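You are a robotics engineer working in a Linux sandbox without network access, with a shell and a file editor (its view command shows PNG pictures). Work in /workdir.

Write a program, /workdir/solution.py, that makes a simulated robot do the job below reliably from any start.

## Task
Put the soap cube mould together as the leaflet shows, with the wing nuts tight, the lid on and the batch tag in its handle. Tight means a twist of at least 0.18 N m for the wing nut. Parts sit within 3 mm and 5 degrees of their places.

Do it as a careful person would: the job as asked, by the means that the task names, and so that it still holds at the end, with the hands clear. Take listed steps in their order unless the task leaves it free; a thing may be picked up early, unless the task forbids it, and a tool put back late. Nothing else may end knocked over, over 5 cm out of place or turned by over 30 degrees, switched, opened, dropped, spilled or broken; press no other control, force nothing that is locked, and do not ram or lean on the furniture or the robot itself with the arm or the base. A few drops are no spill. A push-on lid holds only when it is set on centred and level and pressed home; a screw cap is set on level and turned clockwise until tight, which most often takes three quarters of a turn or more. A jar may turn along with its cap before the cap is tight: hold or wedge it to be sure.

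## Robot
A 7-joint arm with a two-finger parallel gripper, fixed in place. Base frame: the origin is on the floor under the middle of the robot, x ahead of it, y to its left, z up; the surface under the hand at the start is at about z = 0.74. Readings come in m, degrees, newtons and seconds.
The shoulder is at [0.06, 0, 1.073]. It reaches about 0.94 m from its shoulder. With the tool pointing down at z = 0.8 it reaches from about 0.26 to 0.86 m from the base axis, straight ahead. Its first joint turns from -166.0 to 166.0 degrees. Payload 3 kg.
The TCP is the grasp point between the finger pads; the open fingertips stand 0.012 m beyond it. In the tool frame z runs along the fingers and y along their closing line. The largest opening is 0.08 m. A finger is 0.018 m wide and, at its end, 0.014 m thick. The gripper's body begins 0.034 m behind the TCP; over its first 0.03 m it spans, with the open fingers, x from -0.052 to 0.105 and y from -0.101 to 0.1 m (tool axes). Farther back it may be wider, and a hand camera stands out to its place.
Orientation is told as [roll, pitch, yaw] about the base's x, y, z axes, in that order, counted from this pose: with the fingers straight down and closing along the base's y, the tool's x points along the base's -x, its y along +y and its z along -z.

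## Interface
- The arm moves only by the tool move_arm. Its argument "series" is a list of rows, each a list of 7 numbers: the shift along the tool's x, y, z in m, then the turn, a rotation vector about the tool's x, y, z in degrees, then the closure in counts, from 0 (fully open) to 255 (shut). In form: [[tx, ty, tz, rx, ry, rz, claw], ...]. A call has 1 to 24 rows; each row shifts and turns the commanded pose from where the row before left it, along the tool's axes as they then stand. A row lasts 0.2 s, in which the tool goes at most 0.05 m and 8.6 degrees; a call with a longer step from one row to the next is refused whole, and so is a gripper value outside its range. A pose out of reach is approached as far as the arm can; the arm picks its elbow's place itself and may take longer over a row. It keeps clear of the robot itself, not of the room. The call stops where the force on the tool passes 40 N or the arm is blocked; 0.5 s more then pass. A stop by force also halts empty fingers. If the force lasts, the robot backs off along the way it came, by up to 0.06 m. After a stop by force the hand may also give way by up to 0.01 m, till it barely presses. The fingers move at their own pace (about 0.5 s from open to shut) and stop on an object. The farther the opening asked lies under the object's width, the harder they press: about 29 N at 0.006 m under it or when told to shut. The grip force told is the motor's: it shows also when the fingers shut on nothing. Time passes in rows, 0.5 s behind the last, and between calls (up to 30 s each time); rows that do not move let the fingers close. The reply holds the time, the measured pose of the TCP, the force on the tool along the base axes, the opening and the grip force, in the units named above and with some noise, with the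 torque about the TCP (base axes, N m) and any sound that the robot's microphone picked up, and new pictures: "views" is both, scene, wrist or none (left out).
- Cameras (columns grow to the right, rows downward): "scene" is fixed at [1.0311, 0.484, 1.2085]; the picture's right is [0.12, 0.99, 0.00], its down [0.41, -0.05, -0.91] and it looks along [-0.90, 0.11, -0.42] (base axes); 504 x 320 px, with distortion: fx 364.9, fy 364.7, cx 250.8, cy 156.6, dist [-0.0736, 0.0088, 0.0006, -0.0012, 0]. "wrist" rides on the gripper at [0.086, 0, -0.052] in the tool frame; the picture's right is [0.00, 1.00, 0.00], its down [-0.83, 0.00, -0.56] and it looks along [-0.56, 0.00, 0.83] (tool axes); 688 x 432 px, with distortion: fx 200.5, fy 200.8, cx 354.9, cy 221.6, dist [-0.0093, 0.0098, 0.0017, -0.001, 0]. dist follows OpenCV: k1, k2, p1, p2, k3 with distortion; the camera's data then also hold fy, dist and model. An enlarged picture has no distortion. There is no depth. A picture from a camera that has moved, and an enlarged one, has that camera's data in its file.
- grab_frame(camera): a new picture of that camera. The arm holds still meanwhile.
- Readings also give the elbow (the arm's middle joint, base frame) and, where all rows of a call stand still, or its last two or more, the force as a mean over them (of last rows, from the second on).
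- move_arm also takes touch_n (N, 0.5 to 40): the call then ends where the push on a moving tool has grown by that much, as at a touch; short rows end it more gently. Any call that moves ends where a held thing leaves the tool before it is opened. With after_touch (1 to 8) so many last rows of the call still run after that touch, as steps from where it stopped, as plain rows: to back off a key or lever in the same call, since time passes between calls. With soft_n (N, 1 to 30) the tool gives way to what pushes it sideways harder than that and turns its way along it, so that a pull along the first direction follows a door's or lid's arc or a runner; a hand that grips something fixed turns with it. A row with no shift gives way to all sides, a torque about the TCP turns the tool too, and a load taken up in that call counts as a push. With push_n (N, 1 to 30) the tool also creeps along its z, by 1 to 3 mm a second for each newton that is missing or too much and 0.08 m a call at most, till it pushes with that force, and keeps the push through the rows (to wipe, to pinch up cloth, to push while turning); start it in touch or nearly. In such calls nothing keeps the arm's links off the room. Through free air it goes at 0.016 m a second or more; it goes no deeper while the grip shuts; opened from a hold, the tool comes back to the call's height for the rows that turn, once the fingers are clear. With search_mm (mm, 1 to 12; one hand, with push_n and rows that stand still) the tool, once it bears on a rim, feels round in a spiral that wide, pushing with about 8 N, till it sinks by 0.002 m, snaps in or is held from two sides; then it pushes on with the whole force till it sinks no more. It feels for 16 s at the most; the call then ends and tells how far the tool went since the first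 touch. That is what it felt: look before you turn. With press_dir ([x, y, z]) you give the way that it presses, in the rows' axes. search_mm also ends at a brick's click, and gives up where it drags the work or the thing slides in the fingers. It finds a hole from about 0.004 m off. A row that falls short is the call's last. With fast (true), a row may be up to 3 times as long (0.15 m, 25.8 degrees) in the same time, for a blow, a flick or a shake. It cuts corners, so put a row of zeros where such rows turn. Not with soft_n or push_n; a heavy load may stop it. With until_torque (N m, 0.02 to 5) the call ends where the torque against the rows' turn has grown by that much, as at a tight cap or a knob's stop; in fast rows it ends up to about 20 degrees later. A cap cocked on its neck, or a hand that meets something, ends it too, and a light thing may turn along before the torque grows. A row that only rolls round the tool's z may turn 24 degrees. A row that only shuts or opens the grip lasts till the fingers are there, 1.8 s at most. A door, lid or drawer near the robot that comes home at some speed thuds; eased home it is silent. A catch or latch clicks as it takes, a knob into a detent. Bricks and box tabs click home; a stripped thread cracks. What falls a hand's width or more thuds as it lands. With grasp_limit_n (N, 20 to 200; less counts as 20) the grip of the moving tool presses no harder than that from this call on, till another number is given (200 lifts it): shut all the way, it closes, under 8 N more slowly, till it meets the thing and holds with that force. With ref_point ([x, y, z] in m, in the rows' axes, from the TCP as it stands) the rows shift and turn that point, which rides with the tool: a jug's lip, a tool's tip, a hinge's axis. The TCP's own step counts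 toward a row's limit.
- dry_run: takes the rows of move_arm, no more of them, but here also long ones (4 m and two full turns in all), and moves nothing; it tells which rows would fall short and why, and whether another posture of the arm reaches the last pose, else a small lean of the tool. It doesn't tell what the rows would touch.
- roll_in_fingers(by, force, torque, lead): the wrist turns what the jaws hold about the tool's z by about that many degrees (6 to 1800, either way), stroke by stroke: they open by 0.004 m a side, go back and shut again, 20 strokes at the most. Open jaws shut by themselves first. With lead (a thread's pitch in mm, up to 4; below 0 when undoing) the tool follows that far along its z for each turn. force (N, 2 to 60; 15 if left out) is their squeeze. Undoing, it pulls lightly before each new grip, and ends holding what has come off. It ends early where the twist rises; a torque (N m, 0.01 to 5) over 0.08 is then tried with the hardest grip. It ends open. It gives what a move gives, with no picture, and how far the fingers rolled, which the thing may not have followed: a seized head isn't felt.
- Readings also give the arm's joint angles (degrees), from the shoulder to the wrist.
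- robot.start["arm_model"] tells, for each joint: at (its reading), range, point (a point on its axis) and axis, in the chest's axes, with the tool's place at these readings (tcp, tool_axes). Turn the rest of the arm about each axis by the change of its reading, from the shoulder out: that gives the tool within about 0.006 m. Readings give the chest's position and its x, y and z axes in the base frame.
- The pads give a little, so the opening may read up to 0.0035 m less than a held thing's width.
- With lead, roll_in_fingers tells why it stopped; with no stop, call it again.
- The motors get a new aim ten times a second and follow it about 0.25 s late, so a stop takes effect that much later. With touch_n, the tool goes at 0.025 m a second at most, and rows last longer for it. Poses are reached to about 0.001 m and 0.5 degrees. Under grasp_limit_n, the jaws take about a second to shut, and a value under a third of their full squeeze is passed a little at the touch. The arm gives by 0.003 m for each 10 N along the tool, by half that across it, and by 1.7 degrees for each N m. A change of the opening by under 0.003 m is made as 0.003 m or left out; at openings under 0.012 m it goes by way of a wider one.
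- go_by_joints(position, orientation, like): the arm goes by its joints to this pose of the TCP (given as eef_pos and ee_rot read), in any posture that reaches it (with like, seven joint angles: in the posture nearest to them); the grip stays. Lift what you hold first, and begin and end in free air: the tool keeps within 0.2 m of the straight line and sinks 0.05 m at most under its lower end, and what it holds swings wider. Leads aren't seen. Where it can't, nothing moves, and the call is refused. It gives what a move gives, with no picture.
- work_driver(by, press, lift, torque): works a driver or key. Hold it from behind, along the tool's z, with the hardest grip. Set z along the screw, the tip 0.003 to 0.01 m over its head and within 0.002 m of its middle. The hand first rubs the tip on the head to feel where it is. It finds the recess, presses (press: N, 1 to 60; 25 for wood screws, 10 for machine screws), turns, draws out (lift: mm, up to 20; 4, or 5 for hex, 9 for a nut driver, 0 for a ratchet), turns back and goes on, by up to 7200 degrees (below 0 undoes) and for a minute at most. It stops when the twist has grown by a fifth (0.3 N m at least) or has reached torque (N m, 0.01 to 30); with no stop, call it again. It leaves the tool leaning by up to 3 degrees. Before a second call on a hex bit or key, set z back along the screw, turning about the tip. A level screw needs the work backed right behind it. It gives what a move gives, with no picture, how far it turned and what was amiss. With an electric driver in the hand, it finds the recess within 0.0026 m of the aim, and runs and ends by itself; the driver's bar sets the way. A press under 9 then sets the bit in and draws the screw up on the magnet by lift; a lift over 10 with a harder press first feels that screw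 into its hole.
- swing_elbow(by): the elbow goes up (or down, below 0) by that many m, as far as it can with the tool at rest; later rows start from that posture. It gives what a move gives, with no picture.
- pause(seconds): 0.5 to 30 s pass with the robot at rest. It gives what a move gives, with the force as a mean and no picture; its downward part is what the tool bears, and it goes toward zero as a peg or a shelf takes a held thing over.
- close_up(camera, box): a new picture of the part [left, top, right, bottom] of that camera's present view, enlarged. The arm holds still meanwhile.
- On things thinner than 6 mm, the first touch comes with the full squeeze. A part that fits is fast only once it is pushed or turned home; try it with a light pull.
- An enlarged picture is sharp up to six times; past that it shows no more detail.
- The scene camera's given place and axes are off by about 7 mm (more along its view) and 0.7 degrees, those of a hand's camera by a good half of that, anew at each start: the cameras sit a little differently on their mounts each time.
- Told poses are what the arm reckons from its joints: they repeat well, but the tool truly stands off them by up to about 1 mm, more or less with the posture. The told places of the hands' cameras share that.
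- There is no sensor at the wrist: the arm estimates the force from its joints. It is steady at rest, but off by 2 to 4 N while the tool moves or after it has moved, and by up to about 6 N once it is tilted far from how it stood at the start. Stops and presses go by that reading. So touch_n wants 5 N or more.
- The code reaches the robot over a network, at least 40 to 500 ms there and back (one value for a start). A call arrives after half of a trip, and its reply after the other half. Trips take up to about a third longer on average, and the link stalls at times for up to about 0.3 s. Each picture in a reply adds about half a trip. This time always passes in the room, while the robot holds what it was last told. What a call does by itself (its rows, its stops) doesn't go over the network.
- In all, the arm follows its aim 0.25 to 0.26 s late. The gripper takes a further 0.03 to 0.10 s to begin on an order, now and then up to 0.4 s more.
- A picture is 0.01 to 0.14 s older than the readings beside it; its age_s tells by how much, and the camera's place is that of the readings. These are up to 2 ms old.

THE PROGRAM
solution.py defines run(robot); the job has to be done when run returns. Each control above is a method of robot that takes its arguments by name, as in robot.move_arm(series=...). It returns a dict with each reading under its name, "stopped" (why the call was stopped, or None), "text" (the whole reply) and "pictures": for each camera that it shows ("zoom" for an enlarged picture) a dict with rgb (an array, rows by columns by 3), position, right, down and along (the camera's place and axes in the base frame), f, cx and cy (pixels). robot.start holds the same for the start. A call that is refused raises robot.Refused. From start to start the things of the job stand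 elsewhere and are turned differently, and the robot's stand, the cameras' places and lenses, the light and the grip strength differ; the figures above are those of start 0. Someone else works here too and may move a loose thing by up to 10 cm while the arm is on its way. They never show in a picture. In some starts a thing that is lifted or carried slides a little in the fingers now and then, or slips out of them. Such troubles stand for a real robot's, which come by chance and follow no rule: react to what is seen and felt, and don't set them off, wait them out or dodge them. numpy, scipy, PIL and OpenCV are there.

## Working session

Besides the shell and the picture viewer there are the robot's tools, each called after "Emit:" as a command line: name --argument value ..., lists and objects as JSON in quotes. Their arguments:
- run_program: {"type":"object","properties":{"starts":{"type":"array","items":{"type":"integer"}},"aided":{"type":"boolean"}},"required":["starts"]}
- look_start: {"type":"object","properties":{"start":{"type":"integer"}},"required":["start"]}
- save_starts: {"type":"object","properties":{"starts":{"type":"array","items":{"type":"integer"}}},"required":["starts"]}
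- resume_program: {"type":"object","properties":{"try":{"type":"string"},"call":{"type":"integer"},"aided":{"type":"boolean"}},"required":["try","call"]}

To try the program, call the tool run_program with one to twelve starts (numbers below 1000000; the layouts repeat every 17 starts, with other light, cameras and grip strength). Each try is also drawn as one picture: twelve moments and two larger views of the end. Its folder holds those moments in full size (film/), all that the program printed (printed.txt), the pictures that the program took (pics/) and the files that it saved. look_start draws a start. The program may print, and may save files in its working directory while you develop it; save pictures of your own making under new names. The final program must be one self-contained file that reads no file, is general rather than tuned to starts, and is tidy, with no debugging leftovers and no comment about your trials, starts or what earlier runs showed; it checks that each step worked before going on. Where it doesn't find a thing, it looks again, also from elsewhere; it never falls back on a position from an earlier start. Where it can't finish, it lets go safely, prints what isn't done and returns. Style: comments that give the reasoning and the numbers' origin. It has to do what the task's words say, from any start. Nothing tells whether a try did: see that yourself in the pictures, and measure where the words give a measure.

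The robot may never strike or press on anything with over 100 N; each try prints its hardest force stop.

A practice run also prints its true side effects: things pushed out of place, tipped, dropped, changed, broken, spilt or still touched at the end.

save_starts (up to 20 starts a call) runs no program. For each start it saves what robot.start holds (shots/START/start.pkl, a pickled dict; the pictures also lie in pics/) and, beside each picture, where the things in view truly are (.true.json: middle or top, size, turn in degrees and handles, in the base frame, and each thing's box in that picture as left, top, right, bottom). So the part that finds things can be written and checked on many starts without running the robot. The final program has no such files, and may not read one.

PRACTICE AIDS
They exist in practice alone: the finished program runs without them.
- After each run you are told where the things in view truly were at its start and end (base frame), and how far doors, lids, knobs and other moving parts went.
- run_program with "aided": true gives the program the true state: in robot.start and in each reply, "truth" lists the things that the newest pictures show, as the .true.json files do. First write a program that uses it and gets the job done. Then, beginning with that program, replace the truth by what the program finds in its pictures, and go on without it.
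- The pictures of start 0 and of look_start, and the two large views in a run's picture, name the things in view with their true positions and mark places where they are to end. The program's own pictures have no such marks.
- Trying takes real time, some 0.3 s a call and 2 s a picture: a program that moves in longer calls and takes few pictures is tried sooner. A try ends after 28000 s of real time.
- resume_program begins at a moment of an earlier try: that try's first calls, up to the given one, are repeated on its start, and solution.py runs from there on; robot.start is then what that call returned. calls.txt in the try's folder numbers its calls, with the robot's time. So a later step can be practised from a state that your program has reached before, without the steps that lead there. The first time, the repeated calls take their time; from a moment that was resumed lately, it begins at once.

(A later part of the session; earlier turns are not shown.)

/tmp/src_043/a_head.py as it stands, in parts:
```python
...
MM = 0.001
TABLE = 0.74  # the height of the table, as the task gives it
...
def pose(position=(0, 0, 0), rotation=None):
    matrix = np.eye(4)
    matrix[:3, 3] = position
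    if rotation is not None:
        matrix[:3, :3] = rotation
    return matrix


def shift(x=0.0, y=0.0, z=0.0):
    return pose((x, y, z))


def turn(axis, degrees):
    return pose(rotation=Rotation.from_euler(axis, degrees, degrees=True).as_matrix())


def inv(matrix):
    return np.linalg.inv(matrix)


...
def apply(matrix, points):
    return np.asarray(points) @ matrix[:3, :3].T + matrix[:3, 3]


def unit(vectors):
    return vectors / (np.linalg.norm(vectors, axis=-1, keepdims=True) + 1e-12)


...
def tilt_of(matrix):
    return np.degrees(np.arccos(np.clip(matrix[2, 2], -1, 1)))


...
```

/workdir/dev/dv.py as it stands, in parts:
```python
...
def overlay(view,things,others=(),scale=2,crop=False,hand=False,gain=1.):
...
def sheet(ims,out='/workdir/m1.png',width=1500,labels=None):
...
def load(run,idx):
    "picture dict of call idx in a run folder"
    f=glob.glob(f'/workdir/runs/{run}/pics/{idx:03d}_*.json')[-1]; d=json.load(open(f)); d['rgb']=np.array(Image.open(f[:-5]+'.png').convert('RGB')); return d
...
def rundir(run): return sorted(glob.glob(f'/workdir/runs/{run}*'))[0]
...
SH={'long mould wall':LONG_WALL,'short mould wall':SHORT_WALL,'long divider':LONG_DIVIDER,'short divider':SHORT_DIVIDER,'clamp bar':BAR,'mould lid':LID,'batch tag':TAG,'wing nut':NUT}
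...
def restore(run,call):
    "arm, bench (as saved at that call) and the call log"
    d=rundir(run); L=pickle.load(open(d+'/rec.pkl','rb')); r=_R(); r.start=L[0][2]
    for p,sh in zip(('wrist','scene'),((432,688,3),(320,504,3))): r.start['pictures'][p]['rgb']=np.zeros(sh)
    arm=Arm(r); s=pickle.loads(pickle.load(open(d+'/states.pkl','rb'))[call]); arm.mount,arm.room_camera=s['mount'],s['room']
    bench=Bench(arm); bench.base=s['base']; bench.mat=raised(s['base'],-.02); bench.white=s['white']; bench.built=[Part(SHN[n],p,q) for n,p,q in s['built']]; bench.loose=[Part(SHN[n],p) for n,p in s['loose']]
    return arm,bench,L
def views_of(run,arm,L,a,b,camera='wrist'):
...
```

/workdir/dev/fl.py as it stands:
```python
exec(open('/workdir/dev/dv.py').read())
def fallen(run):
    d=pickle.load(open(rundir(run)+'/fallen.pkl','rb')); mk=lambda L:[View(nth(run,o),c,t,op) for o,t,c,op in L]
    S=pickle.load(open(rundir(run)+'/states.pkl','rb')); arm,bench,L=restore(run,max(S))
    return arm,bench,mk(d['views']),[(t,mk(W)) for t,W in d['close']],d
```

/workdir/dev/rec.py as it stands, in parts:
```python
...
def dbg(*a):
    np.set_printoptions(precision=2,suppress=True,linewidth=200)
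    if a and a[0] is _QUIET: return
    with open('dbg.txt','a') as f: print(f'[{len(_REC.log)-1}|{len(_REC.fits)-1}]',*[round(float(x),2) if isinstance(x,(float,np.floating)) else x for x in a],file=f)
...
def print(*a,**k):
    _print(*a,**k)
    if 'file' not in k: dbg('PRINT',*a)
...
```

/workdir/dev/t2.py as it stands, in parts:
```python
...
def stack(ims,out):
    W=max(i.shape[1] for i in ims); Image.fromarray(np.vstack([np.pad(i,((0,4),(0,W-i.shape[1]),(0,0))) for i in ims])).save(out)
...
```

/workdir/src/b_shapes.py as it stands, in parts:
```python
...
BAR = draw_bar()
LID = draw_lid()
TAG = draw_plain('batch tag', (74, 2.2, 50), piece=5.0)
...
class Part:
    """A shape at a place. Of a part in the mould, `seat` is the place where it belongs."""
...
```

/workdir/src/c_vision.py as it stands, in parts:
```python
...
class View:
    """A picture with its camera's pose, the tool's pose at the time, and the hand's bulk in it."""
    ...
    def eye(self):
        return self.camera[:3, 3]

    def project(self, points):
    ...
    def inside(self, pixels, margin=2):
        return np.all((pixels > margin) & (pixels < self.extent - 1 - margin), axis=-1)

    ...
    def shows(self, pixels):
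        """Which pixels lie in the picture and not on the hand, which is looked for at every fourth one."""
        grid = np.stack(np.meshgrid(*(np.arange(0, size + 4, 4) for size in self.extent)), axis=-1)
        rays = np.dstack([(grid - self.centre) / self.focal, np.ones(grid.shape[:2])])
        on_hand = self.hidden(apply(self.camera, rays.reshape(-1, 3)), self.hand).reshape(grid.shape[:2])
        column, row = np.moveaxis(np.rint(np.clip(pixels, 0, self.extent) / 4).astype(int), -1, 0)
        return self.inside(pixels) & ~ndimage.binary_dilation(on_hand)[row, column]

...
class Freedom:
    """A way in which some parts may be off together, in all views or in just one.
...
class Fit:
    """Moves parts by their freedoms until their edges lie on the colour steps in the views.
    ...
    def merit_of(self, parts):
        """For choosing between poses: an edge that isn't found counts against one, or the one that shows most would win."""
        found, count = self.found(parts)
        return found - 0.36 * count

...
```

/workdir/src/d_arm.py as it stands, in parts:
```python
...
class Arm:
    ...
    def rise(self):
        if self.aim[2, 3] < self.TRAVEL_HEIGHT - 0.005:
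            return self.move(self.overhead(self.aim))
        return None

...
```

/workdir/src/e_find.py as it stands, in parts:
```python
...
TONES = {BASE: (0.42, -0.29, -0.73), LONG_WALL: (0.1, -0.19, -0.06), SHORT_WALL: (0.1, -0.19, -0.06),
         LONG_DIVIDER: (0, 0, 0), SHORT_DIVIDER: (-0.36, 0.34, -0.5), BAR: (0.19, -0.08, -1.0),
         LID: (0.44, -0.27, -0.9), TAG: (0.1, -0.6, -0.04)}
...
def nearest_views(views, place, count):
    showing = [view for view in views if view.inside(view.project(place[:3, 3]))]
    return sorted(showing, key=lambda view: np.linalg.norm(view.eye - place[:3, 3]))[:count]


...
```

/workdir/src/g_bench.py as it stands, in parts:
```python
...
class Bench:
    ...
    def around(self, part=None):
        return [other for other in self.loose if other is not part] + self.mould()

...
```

```bash
cd /workdir && cat > dev/t41.py <<'E'
"where the drops happened: calls before each"
import glob,re,pickle,sys,numpy as np
for d in sorted(x for a in sys.argv[1:] for x in glob.glob(f'/workdir/runs/{a}*')):
    L=pickle.load(open(d+'/rec.pkl','rb')); cur={}
    names=[(int(l[1:l.index('|')]),l.split('=====')[1].strip()[:38]) for l in open(d+'/dbg.txt') if '=====' in l]
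    for i,(n,k,r) in enumerate(L):
        if isinstance(r,dict) and 'left the tool' in (r.get('stopped') or '') and r['gripper_width']<.0005:
            j=i-1
            while not(L[j][0]=='move_arm' and len(L[j][1]['series'])==1 and L[j][1]['series'][0][6]==255 and not any(L[j][1]['series'][0][:6])): j-=1
            g=L[j][2]; nm=[x for c,x in names if c<=i][-1]
            print(d.split('start')[-1],i,nm,'|',n,len(k.get('series',[])),re.findall(r'row (\d+)',r['stopped']),'calls since grip',i-j,'dt %.1f'%(r['t']-g['t']),'dz %.0f dxy %.0f'%((r['eef_pos'][2]-g['eef_pos'][2])*1e3,np.linalg.norm(np.subtract(r['eef_pos'],g['eef_pos'])[:2])*1e3),'F',g['gripper_force'])
E
python3 dev/t41.py 024 030 043 051
```

```text
26 363 clamp bar grasp 0 0 0 yaw -45 way 0.0  | move_arm 5 ['5'] calls since grip 2 dt 2.9 dz 158 dxy 1 F 27.7
39 193 short wall grasp 0 0 0 yaw 91 way 0.0  | move_arm 5 ['5'] calls since grip 2 dt 2.8 dz 141 dxy 0 F 38.1
69 537 nut [-0.12 -0.07] pitch 0.0 yaws 352.4 | go_by_joints 0 [] calls since grip 3 dt 4.9 dz 178 dxy 54 F 44.3
69 642 nut [-0.12 -0.07] pitch 0.0 yaws 352.3 | go_by_joints 0 [] calls since grip 3 dt 5.3 dz 178 dxy 69 F 44.3
69 1028 lid grasp 0 0 0 yaw 172 way 180.0 t 18 | go_by_joints 0 [] calls since grip 11 dt 19.1 dz 186 dxy 300 F 44.4
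73 1098 nut [-0.12  0.07] pitch 0.0 yaws 353.7 | go_by_joints 0 [] calls since grip 3 dt 6.4 dz 179 dxy 444 F 40.2Traceback (most recent call last):
  File "/workdir/dev/t41.py", line 10, in <module>
    g=L[j][2]; nm=[x for c,x in names if c<=i][-1]
                  ~~~~~~~~~~~~~~~~~~~~~~~~~~~~^^^^
IndexError: list index out of range
```

```bash
cd /workdir && sed -i "s/nm=\[x for c,x in names if c<=i\]\[-1\]/nm=(['makeroom']+[x for c,x in names if c<=i])[-1]/" dev/t41.py && python3 dev/t41.py 043 051 | cut -c1-150
```

```text
69 537 nut [-0.12 -0.07] pitch 0.0 yaws 352.4 | go_by_joints 0 [] calls since grip 3 dt 4.9 dz 178 dxy 54 F 44.3
69 642 nut [-0.12 -0.07] pitch 0.0 yaws 352.3 | go_by_joints 0 [] calls since grip 3 dt 5.3 dz 178 dxy 69 F 44.3
69 1028 lid grasp 0 0 0 yaw 172 way 180.0 t 18 | go_by_joints 0 [] calls since grip 11 dt 19.1 dz 186 dxy 300 F 44.4
73 1098 nut [-0.12  0.07] pitch 0.0 yaws 353.7 | go_by_joints 0 [] calls since grip 3 dt 6.4 dz 179 dxy 444 F 40.2
75 48 makeroom | move_arm 6 ['6'] calls since grip 2 dt 3.1 dz 177 dxy 1 F 21.5
75 79 makeroom | move_arm 4 ['4'] calls since grip 1 dt 1.5 dz 25 dxy 0 F 21.3
75 864 lid grasp -18 0 0 yaw 85 way 0.0 t 147 | move_arm 4 ['4'] calls since grip 1 dt 1.4 dz 26 dxy 1 F 21.1
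81 535 nut [-0.12 -0.07] pitch 0.0 yaws 351.7 | move_arm 6 ['5'] calls since grip 2 dt 3.4 dz 130 dxy 0 F 38.8
84 462 nut [0.12 0.07] pitch 0.0 yaws 329.22  | go_by_joints 0 [] calls since grip 3 dt 6.7 dz 186 dxy 181 F 20.7
84 897 nut [-0.12  0.07] pitch 0.0 yaws 347.5 | move_arm 6 ['3'] calls since grip 2 dt 3.3 dz 95 dxy 2 F 20.8
84 1083 nut [ 0.12 -0.07] pitch 0.0 yaws 324.9 | move_arm 7 ['4'] calls since grip 5 dt 11.9 dz 110 dxy 186 F 21.0
85 332 clamp bar grasp 0 0 0 yaw 0 way 0.0 t  | move_arm 4 ['4'] calls since grip 1 dt 1.3 dz 25 dxy 1 F 34.1
85 388 clamp bar grasp 0 0 0 yaw -1 way 180.0 | move_arm 5 ['1'] calls since grip 2 dt 1.9 dz 27 dxy 0 F 33.9
85 449 clamp bar grasp 0 0 0 yaw -1 way 180.0 | go_by_joints 0 [] calls since grip 3 dt 8.9 dz 179 dxy 201 F 33.7
87 151 short wall grasp -27 -4 0 yaw 88 way 0 | move_arm 5 ['4'] calls since grip 2 dt 3.0 dz 124 dxy 1 F 36.0
87 454 clamp bar grasp 0 0 0 yaw -2 way 0.0 t | move_arm 6 ['6'] calls since grip 2 dt 3.4 dz 172 dxy 0 F 35.9
88 693 nut [-0.12  0.07] pitch 0.0 yaws 355.1 | move_arm 6 ['6'] calls since grip 2 dt 3.4 dz 184 dxy 0 F 24.5
91 90 long wall grasp 0 0 0 yaw 171 way 0.0  | move_arm 5 ['5'] calls since grip 2 dt 3.0 dz 156 dxy 0 F 21.0
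91 226 long divider grasp -64 -12 4 yaw 179 w | move_arm 5 ['5'] calls since grip 2 dt 3.2 dz 159 dxy 2 F 21.9
92 367 clamp bar grasp 0 0 0 yaw -2 way 180.0 | go_by_joints 0 [] calls since grip 3 dt 10.4 dz 167 dxy 237 F 29.1
93 126 short wall grasp 0 0 0 yaw 90 way 0.0  | move_arm 5 ['5'] calls since grip 2 dt 3.1 dz 155 dxy 0 F 36.4
93 1024 nut [-0.12  0.07] pitch 0.0 yaws 356.2 | move_arm 4 ['4'] calls since grip 1 dt 1.3 dz 24 dxy 1 F 36.8
94 176 long divider grasp 0 0 0 yaw -45 way 0 | move_arm 5 ['5'] calls since grip 2 dt 2.8 dz 157 dxy 1 F 40.3
94 815 nut [ 0.12 -0.07] pitch 0.0 yaws 309.8 | move_arm 7 ['5'] calls since grip 4 dt 6.4 dz 84 dxy 106 F 40.3
95 208 long divider grasp -80 -16 12 yaw 177  | move_arm 5 ['1'] calls since grip 2 dt 2.6 dz 29 dxy 6 F 35.1
```

```bash
cd /workdir && cat > dev/t42.py <<'E'
exec(open('/workdir/dev/dv.py').read())
ims=[];lab=[]
for run,call,c in (('051_start85',None,(.061,.65,.83)),('051_start92',None,(.263,.732,.835)),('051_start91',None,(.461,.76,.768)),('051_start95',None,(.476,.77,.759))):
    S=pickle.load(open(rundir(run)+'/states.pkl','rb')); arm,bench,L=restore(run,max(S))
    V=views_of(run,arm,L,max(S)-40,len(L)-1); c=np.array(c)
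    V=sorted([v for v in V if v.inside(v.project(c),30)],key=lambda v:np.linalg.norm(v.eye-c)/v.focal[0])
    seen=[]
    for v in V:
        if all(np.linalg.norm(v.eye-e)>.05 for e in seen) and len(seen)<2:
            seen.append(v.eye); p=v.project(c); r=.14*v.focal[0]/np.linalg.norm(v.eye-c)
            M=np.array([[370/r,0,370-p[0]*370/r],[0,370/r,190-p[1]*370/r]])
            ims.append(np.clip(cv2.warpAffine(v.rgb,M,(740,380),flags=cv2.INTER_CUBIC)*1.2,0,255)); lab.append(run)
sheet(ims,labels=lab)
E
python3 dev/t42.py
```

```text
(no output)
```

View /workdir/m1.png

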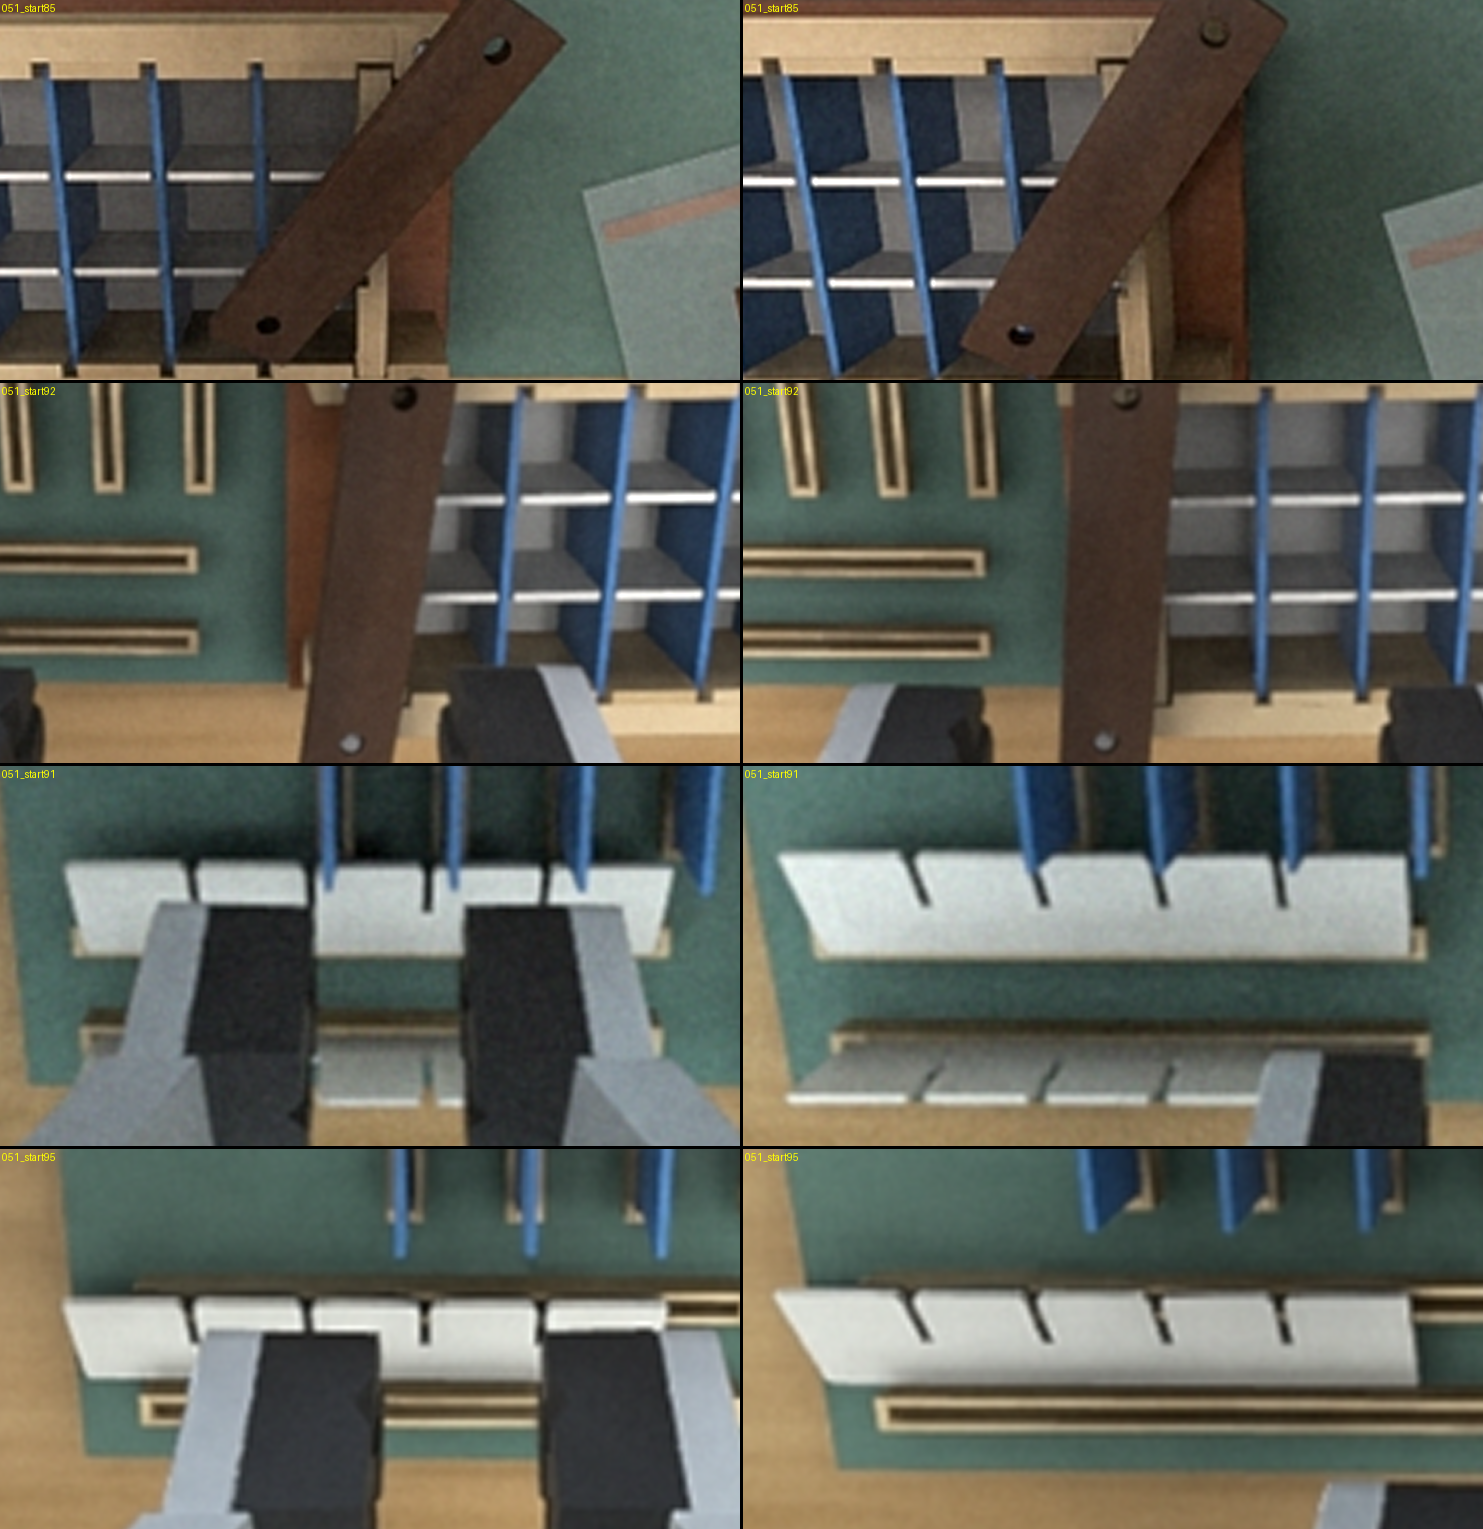

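```bash
cd /workdir
cat > dev/t43.py <<'E'
exec(open('/workdir/dev/fl.py').read())
ims=[];lab=[]
for run in sorted(glob.glob('/workdir/runs/049*')+glob.glob('/workdir/runs/050*')):
    run=os.path.basename(run); arm,bench,V,C,d=fallen(run)
    for t,W in C:
        if t['name'] not in sys.argv[1].split(',') or not W: continue
        c=np.array(t['centre']); v=W[len(W)//2] if len(sys.argv)<4 else W[0]
        p=v.project(c); r=float(sys.argv[2])*v.focal[0]/np.linalg.norm(v.eye-c)
        M=np.array([[148/r,0,148-p[0]*148/r],[0,148/r,130-p[1]*148/r]])
        ims.append(np.clip(cv2.warpAffine(v.rgb,M,(296,260),flags=cv2.INTER_CUBIC)*1.2,0,255)); lab.append(run[4:]+f" {t['tilt']}")
sheet(ims,labels=lab)
E
python3 dev/t43.py "batch tag" 0.06
```

```text
(no output)
```

View /workdir/m1.png

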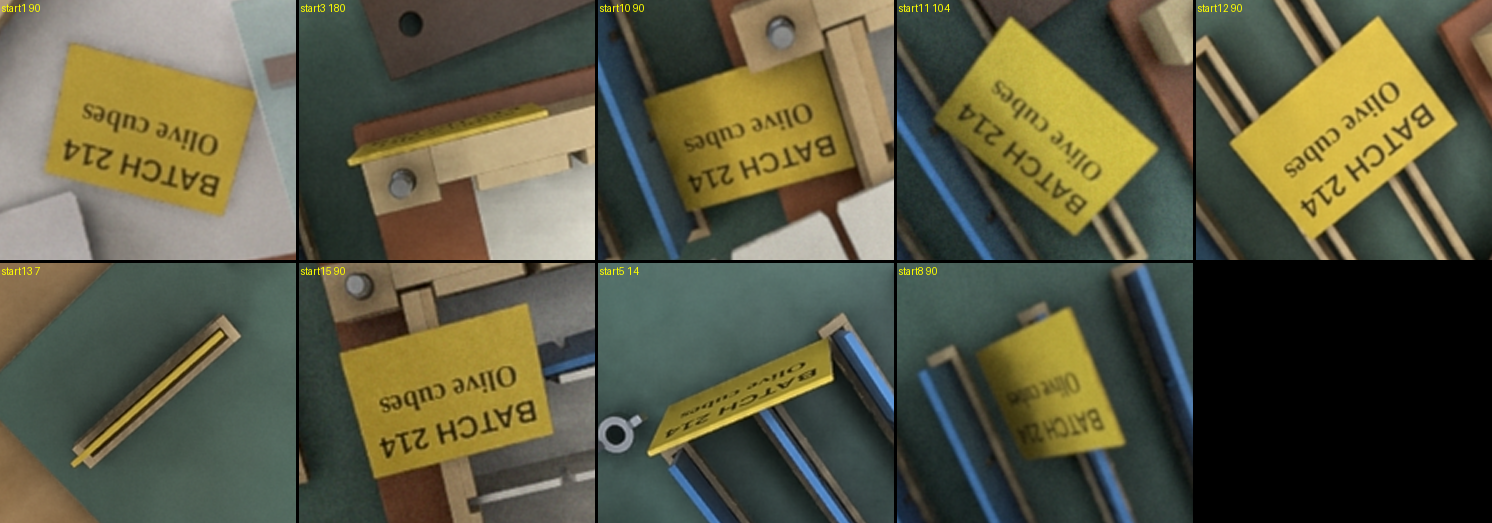

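```bash
cd /workdir && cat > dev/p_fallen.py <<'E'
def likeness(colours, tone, white, tolerance=0.1):
    red, green, blue = np.moveaxis(np.log((np.array(colours) + 2) / white), -1, 0)
    misfit = ((red - green - tone[0]) ** 2 + (blue - green - tone[1]) ** 2) / tolerance ** 2 + ((green - tone[2]) / 0.5) ** 2
    return np.exp(-0.5 * misfit)

FLIPS = [np.eye(4), turn('z', 180), turn('x', 180), turn('y', 180)]
def middle_of(shape): return shift(z=shape.size[2] / 2)

class Silhouettes:
    def __init__(self, shape, views, white, known):
        self.shape, self.views, self.charts = shape, views, []
        boxes = [((0, 0, 0), shape.size / 2)]
        if shape is LID:
            boxes = np.array([((0, 0, 5), (46, 9.5, 13)), *(((0, y, -15), (98, 5, 3)) for y in (-53.4, 53.4))]) * MM
        points, normals = [], []
        for (centre, half), axis, side in itertools.product(boxes, range(3), (-1, 1)):
            counts = np.where(np.arange(3) == axis, 1, np.ceil(half / (np.sqrt(np.prod(np.sort(half)[1:])) / 6))).astype(int)
            counts = np.minimum(counts, np.ceil(half / (5 * MM))).astype(int)
            grid = np.array(list(itertools.product(*((2 * np.arange(n) + 1) / n - 1 for n in counts))))
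            grid[:, axis] = side
            points.append(centre + grid * half)
            normals.append(np.tile(np.eye(3)[axis] * side * 4 * np.prod(half) / half[axis] / len(grid), (len(grid), 1)))
        self.points, self.normals = np.concatenate(points).astype(np.float32), np.concatenate(normals).astype(np.float32)
        for view in views:
            per_mm = view.focal[0] * MM / np.linalg.norm(view.eye - view.ground(view.extent / 2, TABLE + 0.03))
            like = likeness(cv2.GaussianBlur(view.rgb, None, 0.7), TONES[shape], white, 0.12).astype(np.float32)
            like = np.clip(like / 0.5, 0, 1)
            size = int(65 * per_mm)
            explained = cv2.morphologyEx(ndimage.uniform_filter(like, 5), cv2.MORPH_OPEN, np.ones((size, size)))
            covered = np.zeros(like.shape, np.float32)
            for part in known:
                pixels = view.project(part.corners())
                if np.abs(pixels).max() < 5 * view.extent[0]:
                    hull = cv2.convexHull(np.rint(pixels).astype(np.int32))
                    if np.linalg.norm(np.subtract(TONES[part.shape], TONES[shape])[:2]) < 0.1:
                        cv2.fillConvexPoly(explained, hull, 1)
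                        cv2.polylines(explained, [hull], True, 1, int(3 * per_mm) + 1)
            pixels = np.stack(np.meshgrid(*map(np.arange, view.extent)), axis=-1)
            chart = (like * (1 - 0.9 * explained) - 0.5 * (1 - like)) * view.shows(pixels)
            self.charts.append(cv2.GaussianBlur(chart.astype(np.float32), None, 2.5 * per_mm) * view.inside(pixels, 0))

    def scores(self, centres, rotations):
        rotations = rotations.as_matrix().astype(np.float32).transpose(0, 2, 1)
        points, normals, total = self.points @ rotations + centres[:, None].astype(np.float32), self.normals @ rotations, 0
        for view, chart in zip(self.views, self.charts):
            column, row = np.clip(np.rint(view.project(points)), 0, view.extent - 1).astype(int).transpose(2, 0, 1)
            total = total + np.sum(chart[row, column] * np.maximum(normals @ unit(view.eye - centres)[..., None], 0)[..., 0], axis=1)
        lowest = points[..., 2].min(axis=1)
        return total / len(self.views) - 0.1 * np.abs(lowest - np.clip(lowest, TABLE, TABLE + 0.085))

    def places(self, count=40):
        rng = np.random.default_rng(0)
        centres = []
        for view, chart in zip(self.views, self.charts):
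            weights = np.maximum(chart.ravel().astype(float) - 0.2, 1e-9)
            rows, columns = np.unravel_index(rng.choice(chart.size, 6000 // len(self.views), p=weights / weights.sum()), chart.shape)
            centres.append(view.ground(np.c_[columns, rows], TABLE + rng.uniform(0.005, 0.11, len(rows))))
        centres = np.concatenate(centres)
        n = len(centres)
        rolls = rng.normal(0, 15, n) if self.shape is LID else rng.uniform(0, 180, n)
        rotations = Rotation.from_euler('ZYX', np.c_[rng.uniform(0, 180, n), rng.normal(0, 20, n), rolls], degrees=True)
        scores = self.scores(centres, rotations)
        lever = np.linalg.norm(self.shape.size) / np.sqrt(np.sum(self.shape.size ** 2) - self.shape.size ** 2)
        radii = np.sqrt(np.sum(self.shape.size ** 2) - self.shape.size ** 2) / 2
        for k, reach in enumerate(np.geomspace(0.012, 0.001, 30)):
            best = np.argsort(-scores)[:max(count, int(300 * 0.8 ** k))]
            centres, rotations, scores = centres[best], rotations[best], scores[best]
            parents = np.repeat(np.arange(len(best)), 1200 // len(best))
            steps = rng.normal(0, reach, (len(parents), 6)) * (rng.random((len(parents), 6)) < 0.5)
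            steps[::1200 // len(best)] = 0
            centres = centres[parents] + rotations[parents].apply(steps[:, :3] * (1.5, 1, 1))
            rotations = rotations[parents] * Rotation.from_rotvec(steps[:, 3:] / radii)
            scores = self.scores(centres, rotations)
            fittest = scores.reshape(len(best), -1).argmax(axis=1) + np.arange(len(best)) * (1200 // len(best))
            centres, rotations, scores = centres[fittest], rotations[fittest], scores[fittest]
        found = []
        for index in np.argsort(-scores):
            place = pose(centres[index], rotations[index].as_matrix()) @ inv(middle_of(self.shape))
            corners = apply(place, self.shape.corners())
            if all(np.linalg.norm(corners[:, None] - other, axis=2).min(axis=1).max() > 0.012 for other in found):
                found.append(corners)
                yield place, scores[index]

def _ground(self, pixels, level):
    rays = np.concatenate([(pixels - self.centre) / self.focal, np.ones((*np.shape(pixels)[:-1], 1))], axis=-1) @ self.camera[:3, :3].T
    return self.eye + rays * ((level - self.eye[2]) / np.minimum(rays[..., 2], -0.1))[..., None]
View.ground = _ground

def fit_fallen(shape, place, views, others):
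    radii = np.sqrt(np.sum(shape.size ** 2) - shape.size ** 2) / 2
    spread = np.r_[0.004, 0.004, 0.004, np.degrees(0.004 / radii)]
    for search in ((0.008, 0.003, 0.003, 0, 0, 0), None, None):
        fit = Fit(views, [Freedom([Part(shape, place)], spread, search, place @ middle_of(shape))], others)
        place = fit.place
    return fit

def find_fallen(shape, views, white, known):
    fits = []
    for place, score in itertools.islice(Silhouettes(shape, views, white, known).places(), 4):
        near = nearest_views(views, place, 3)
        for flip in FLIPS[:1 if shape in (BAR, LID, TAG) else 4]:
            fits.append(fit_fallen(shape, place @ middle_of(shape) @ flip @ inv(middle_of(shape)), near, known)); fits[-1].score = score
    return max(fits, key=lambda fit: fit.merit_of(fit.parts))
E
cat > dev/t44.py <<'E'
exec(open('/workdir/dev/fl.py').read()); exec(open('/workdir/dev/p_fallen.py').read())
ims=[];lab=[]
for run in sorted(glob.glob('/workdir/runs/049*')+glob.glob('/workdir/runs/050*')):
    run=os.path.basename(run); arm,bench,V,C,d=fallen(run)
    for t,W in C:
        if t['name'] not in sys.argv[1].split(',') or not W: continue
        c=np.array(t['centre']); sh=SH[t['name']]; t0=time.time()
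        views=W if sys.argv[2]=='close' else V[:5]
        f=find_fallen(sh,views,bench.white,bench.around()); p=f.place@middle_of(sh)
        print(run[4:],sh.name,'err',((p[:3,3]-c)*1e3).round(),'tilt %.0f/%d'%(tilt_of(p),t['tilt']),'sup %.2f score %.0f  %.0fs'%(f.support,f.score*1e6,time.time()-t0),flush=True)
        v=W[len(W)//2]; im=overlay(v,[Part(sh,f.place)],bench.around(),scale=1,gain=1.2)
        q=v.project(c); r=(sh.size[0]/2+.03)*v.focal[0]/np.linalg.norm(v.eye-c)
        ims.append(cv2.warpAffine(im,np.array([[148/r,0,148-q[0]*148/r],[0,148/r,130-q[1]*148/r]]),(296,260),flags=cv2.INTER_CUBIC)); lab.append(run[4:]+f" {t['tilt']}")
sheet(ims,labels=lab,out=sys.argv[3])
E
export OMP_NUM_THREADS=1 OPENBLAS_NUM_THREADS=1
python3 dev/t44.py "batch tag,clamp bar,mould lid" close m1.png > /tmp/a.txt 2>&1 & python3 dev/t44.py "long mould wall,short mould wall,long divider,short divider" close m2.png > /tmp/b.txt 2>&1; wait; cat /tmp/a.txt /tmp/b.txt
```

```text
start1 lid err [214. 201.   0.] tilt 41/32 sup 0.00 score 60  3s
start1 batch tag err [-28. 262.  46.] tilt 133/90 sup 0.00 score 0  1s
start3 clamp bar err [-1.  1. -0.] tilt 179/0 sup 0.83 score 5519  1s
start3 lid err [ 87. 228.   4.] tilt 60/19 sup 0.00 score 16  3s
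start3 batch tag err [ -27. -205.   64.] tilt 34/180 sup 0.00 score 0  1s
start10 clamp bar err [-0.  1.  2.] tilt 1/0 sup 0.83 score 5565  1s
start10 lid err [ -8. 164. 134.] tilt 43/0 sup 0.00 score 0  3s
start10 batch tag err [-0. -2.  9.] tilt 103/90 sup 0.47 score 14  1s
start11 clamp bar err [ 1.  1. -1.] tilt 2/178 sup 0.82 score 5467  1s
start11 lid err [136. -76.  77.] tilt 53/0 sup 0.28 score 424  3s
start11 batch tag err [-150.  251.   20.] tilt 136/104 sup 0.00 score 0  1s
start12 clamp bar err [ 0.  1. -4.] tilt 151/42 sup 0.52 score 3983  2s
start12 lid err [  68. -299.  -27.] tilt 37/5 sup 0.00 score 256  3s
start12 batch tag err [-1. 13.  6.] tilt 145/90 sup 0.47 score 200  2s
start13 clamp bar err [-1.  1.  1.] tilt 163/20 sup 0.69 score 2863  2s
start13 lid err [156. 253.  63.] tilt 33/37 sup 0.00 score 14  3s
start13 batch tag err [-66. 241.  21.] tilt 58/7 sup 0.00 score 0  1s
start15 clamp bar err [ 25. 138.  -8.] tilt 141/0 sup 0.00 score 1879  1s
start15 lid err [-149.  -50.  153.] tilt 64/0 sup 0.00 score 0  3s
start15 batch tag err [-6. 13.  8.] tilt 94/90 sup 0.54 score 15  2s
start5 clamp bar err [ 1.  0. -8.] tilt 172/28 sup 0.75 score 4969  2s
start5 lid err [  53. -311.  -42.] tilt 41/7 sup 0.00 score 46  3s
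start5 batch tag err [ 46. 300. -12.] tilt 95/14 sup 0.00 score 0  1s
start8 clamp bar err [1. 0. 1.] tilt 1/0 sup 0.80 score 5647  1s
start8 lid err [  60. -274.  -22.] tilt 41/1 sup 0.00 score 306  3s
start8 batch tag err [ 139. -170.   62.] tilt 114/90 sup 0.00 score 0  1s
start1 long wall err [-0. -0.  1.] tilt 90/90 sup 0.92 score 13147  3s
start1 long divider err [-38.  -4.  -3.] tilt 66/61 sup 0.44 score 8001  3s
start3 short wall err [-49. 138. -42.] tilt 125/26 sup 0.24 score 2322  3s
start10 long divider err [  9.  10. -21.] tilt 113/90 sup 0.35 score 6353  3s
start11 short divider err [ 0.  2. -1.] tilt 79/79 sup 0.85 score 4646  2s
start12 short divider err [2. 1. 7.] tilt 4/7 sup 0.71 score 368  2s
start15 short divider err [-21.   5.  -1.] tilt 167/9 sup 0.57 score 272  3s
start2 long wall err [ 0. -0.  1.] tilt 0/0 sup 0.77 score 4685  3s
start2 short wall err [-1.  0.  0.] tilt 39/39 sup 0.88 score 4031  3s
start2 long divider err [-0.  0.  2.] tilt 93/92 sup 0.72 score 7273  3s
start2 short divider err [-1. -0.  1.] tilt 90/90 sup 0.88 score 3655  2s
start5 short wall err [ 26. 162. -27.] tilt 115/24 sup 0.44 score 3084  2s
start8 long divider err [-165.  180.  -31.] tilt 57/4 sup 0.64 score 2724  2s
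```

```bash
cd /workdir && cat > dev/t45.py <<'E'
exec(open('/workdir/dev/fl.py').read())
R={}
for run in sorted(glob.glob('/workdir/runs/049*')+glob.glob('/workdir/runs/050*')):
    run=os.path.basename(run); arm,bench,V,C,d=fallen(run)
    for t,W in C:
        c=np.array(t['centre'])+(0,0,.006*(t['name']=='mould lid'))
        for v in W:
            q=v.project(c); r=int(.004*v.focal[0]/np.linalg.norm(v.eye-c))+1; x,y=q.astype(int)
            if not v.inside(q,r+1): continue
            col=np.percentile(v.rgb[y-r:y+r+1,x-r:x+r+1].reshape(-1,3),60,axis=0); a,b,e=np.log((col+2)/bench.white)
            R.setdefault(t['name'],[]).append((a-b,e-b,b))
for k,v in R.items(): print(k,len(v),np.percentile(v,[10,25,50,75,90],axis=0).T.round(2).tolist())
E
python3 dev/t45.py; python3 dev/t43.py "mould lid,long divider,short mould wall,short divider" 0.13
```

```text
long mould wall 6 [[0.1, 0.11, 0.12, 0.12, 0.13], [-0.22, -0.2, -0.2, -0.19, -0.18], [-0.36, -0.31, -0.26, -0.24, -0.14]]
long divider 12 [[-0.03, -0.01, -0.01, 0.01, 0.01], [0.0, 0.0, 0.01, 0.01, 0.04], [-0.47, -0.22, -0.07, 0.04, 0.06]]
mould lid 27 [[0.43, 0.45, 0.48, 0.5, 0.52], [-0.41, -0.34, -0.29, -0.26, -0.23], [-1.4, -1.26, -1.16, -1.02, -0.95]]
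batch tag 27 [[0.12, 0.13, 0.13, 0.14, 0.15], [-0.98, -0.89, -0.87, -0.84, -0.76], [-0.79, -0.47, -0.29, -0.17, -0.11]]
short mould wall 9 [[0.11, 0.12, 0.13, 0.17, 0.24], [-0.24, -0.21, -0.2, -0.15, -0.11], [-1.17, -1.08, -0.66, -0.55, -0.4]]
clamp bar 24 [[0.2, 0.2, 0.23, 0.26, 0.28], [-0.2, -0.16, -0.12, -0.1, -0.09], [-1.43, -1.31, -1.22, -1.05, -1.01]]
short divider 12 [[-0.5, -0.49, -0.41, -0.34, -0.23], [0.23, 0.25, 0.33, 0.39, 0.41], [-1.28, -1.17, -0.67, -0.58, -0.53]]
```

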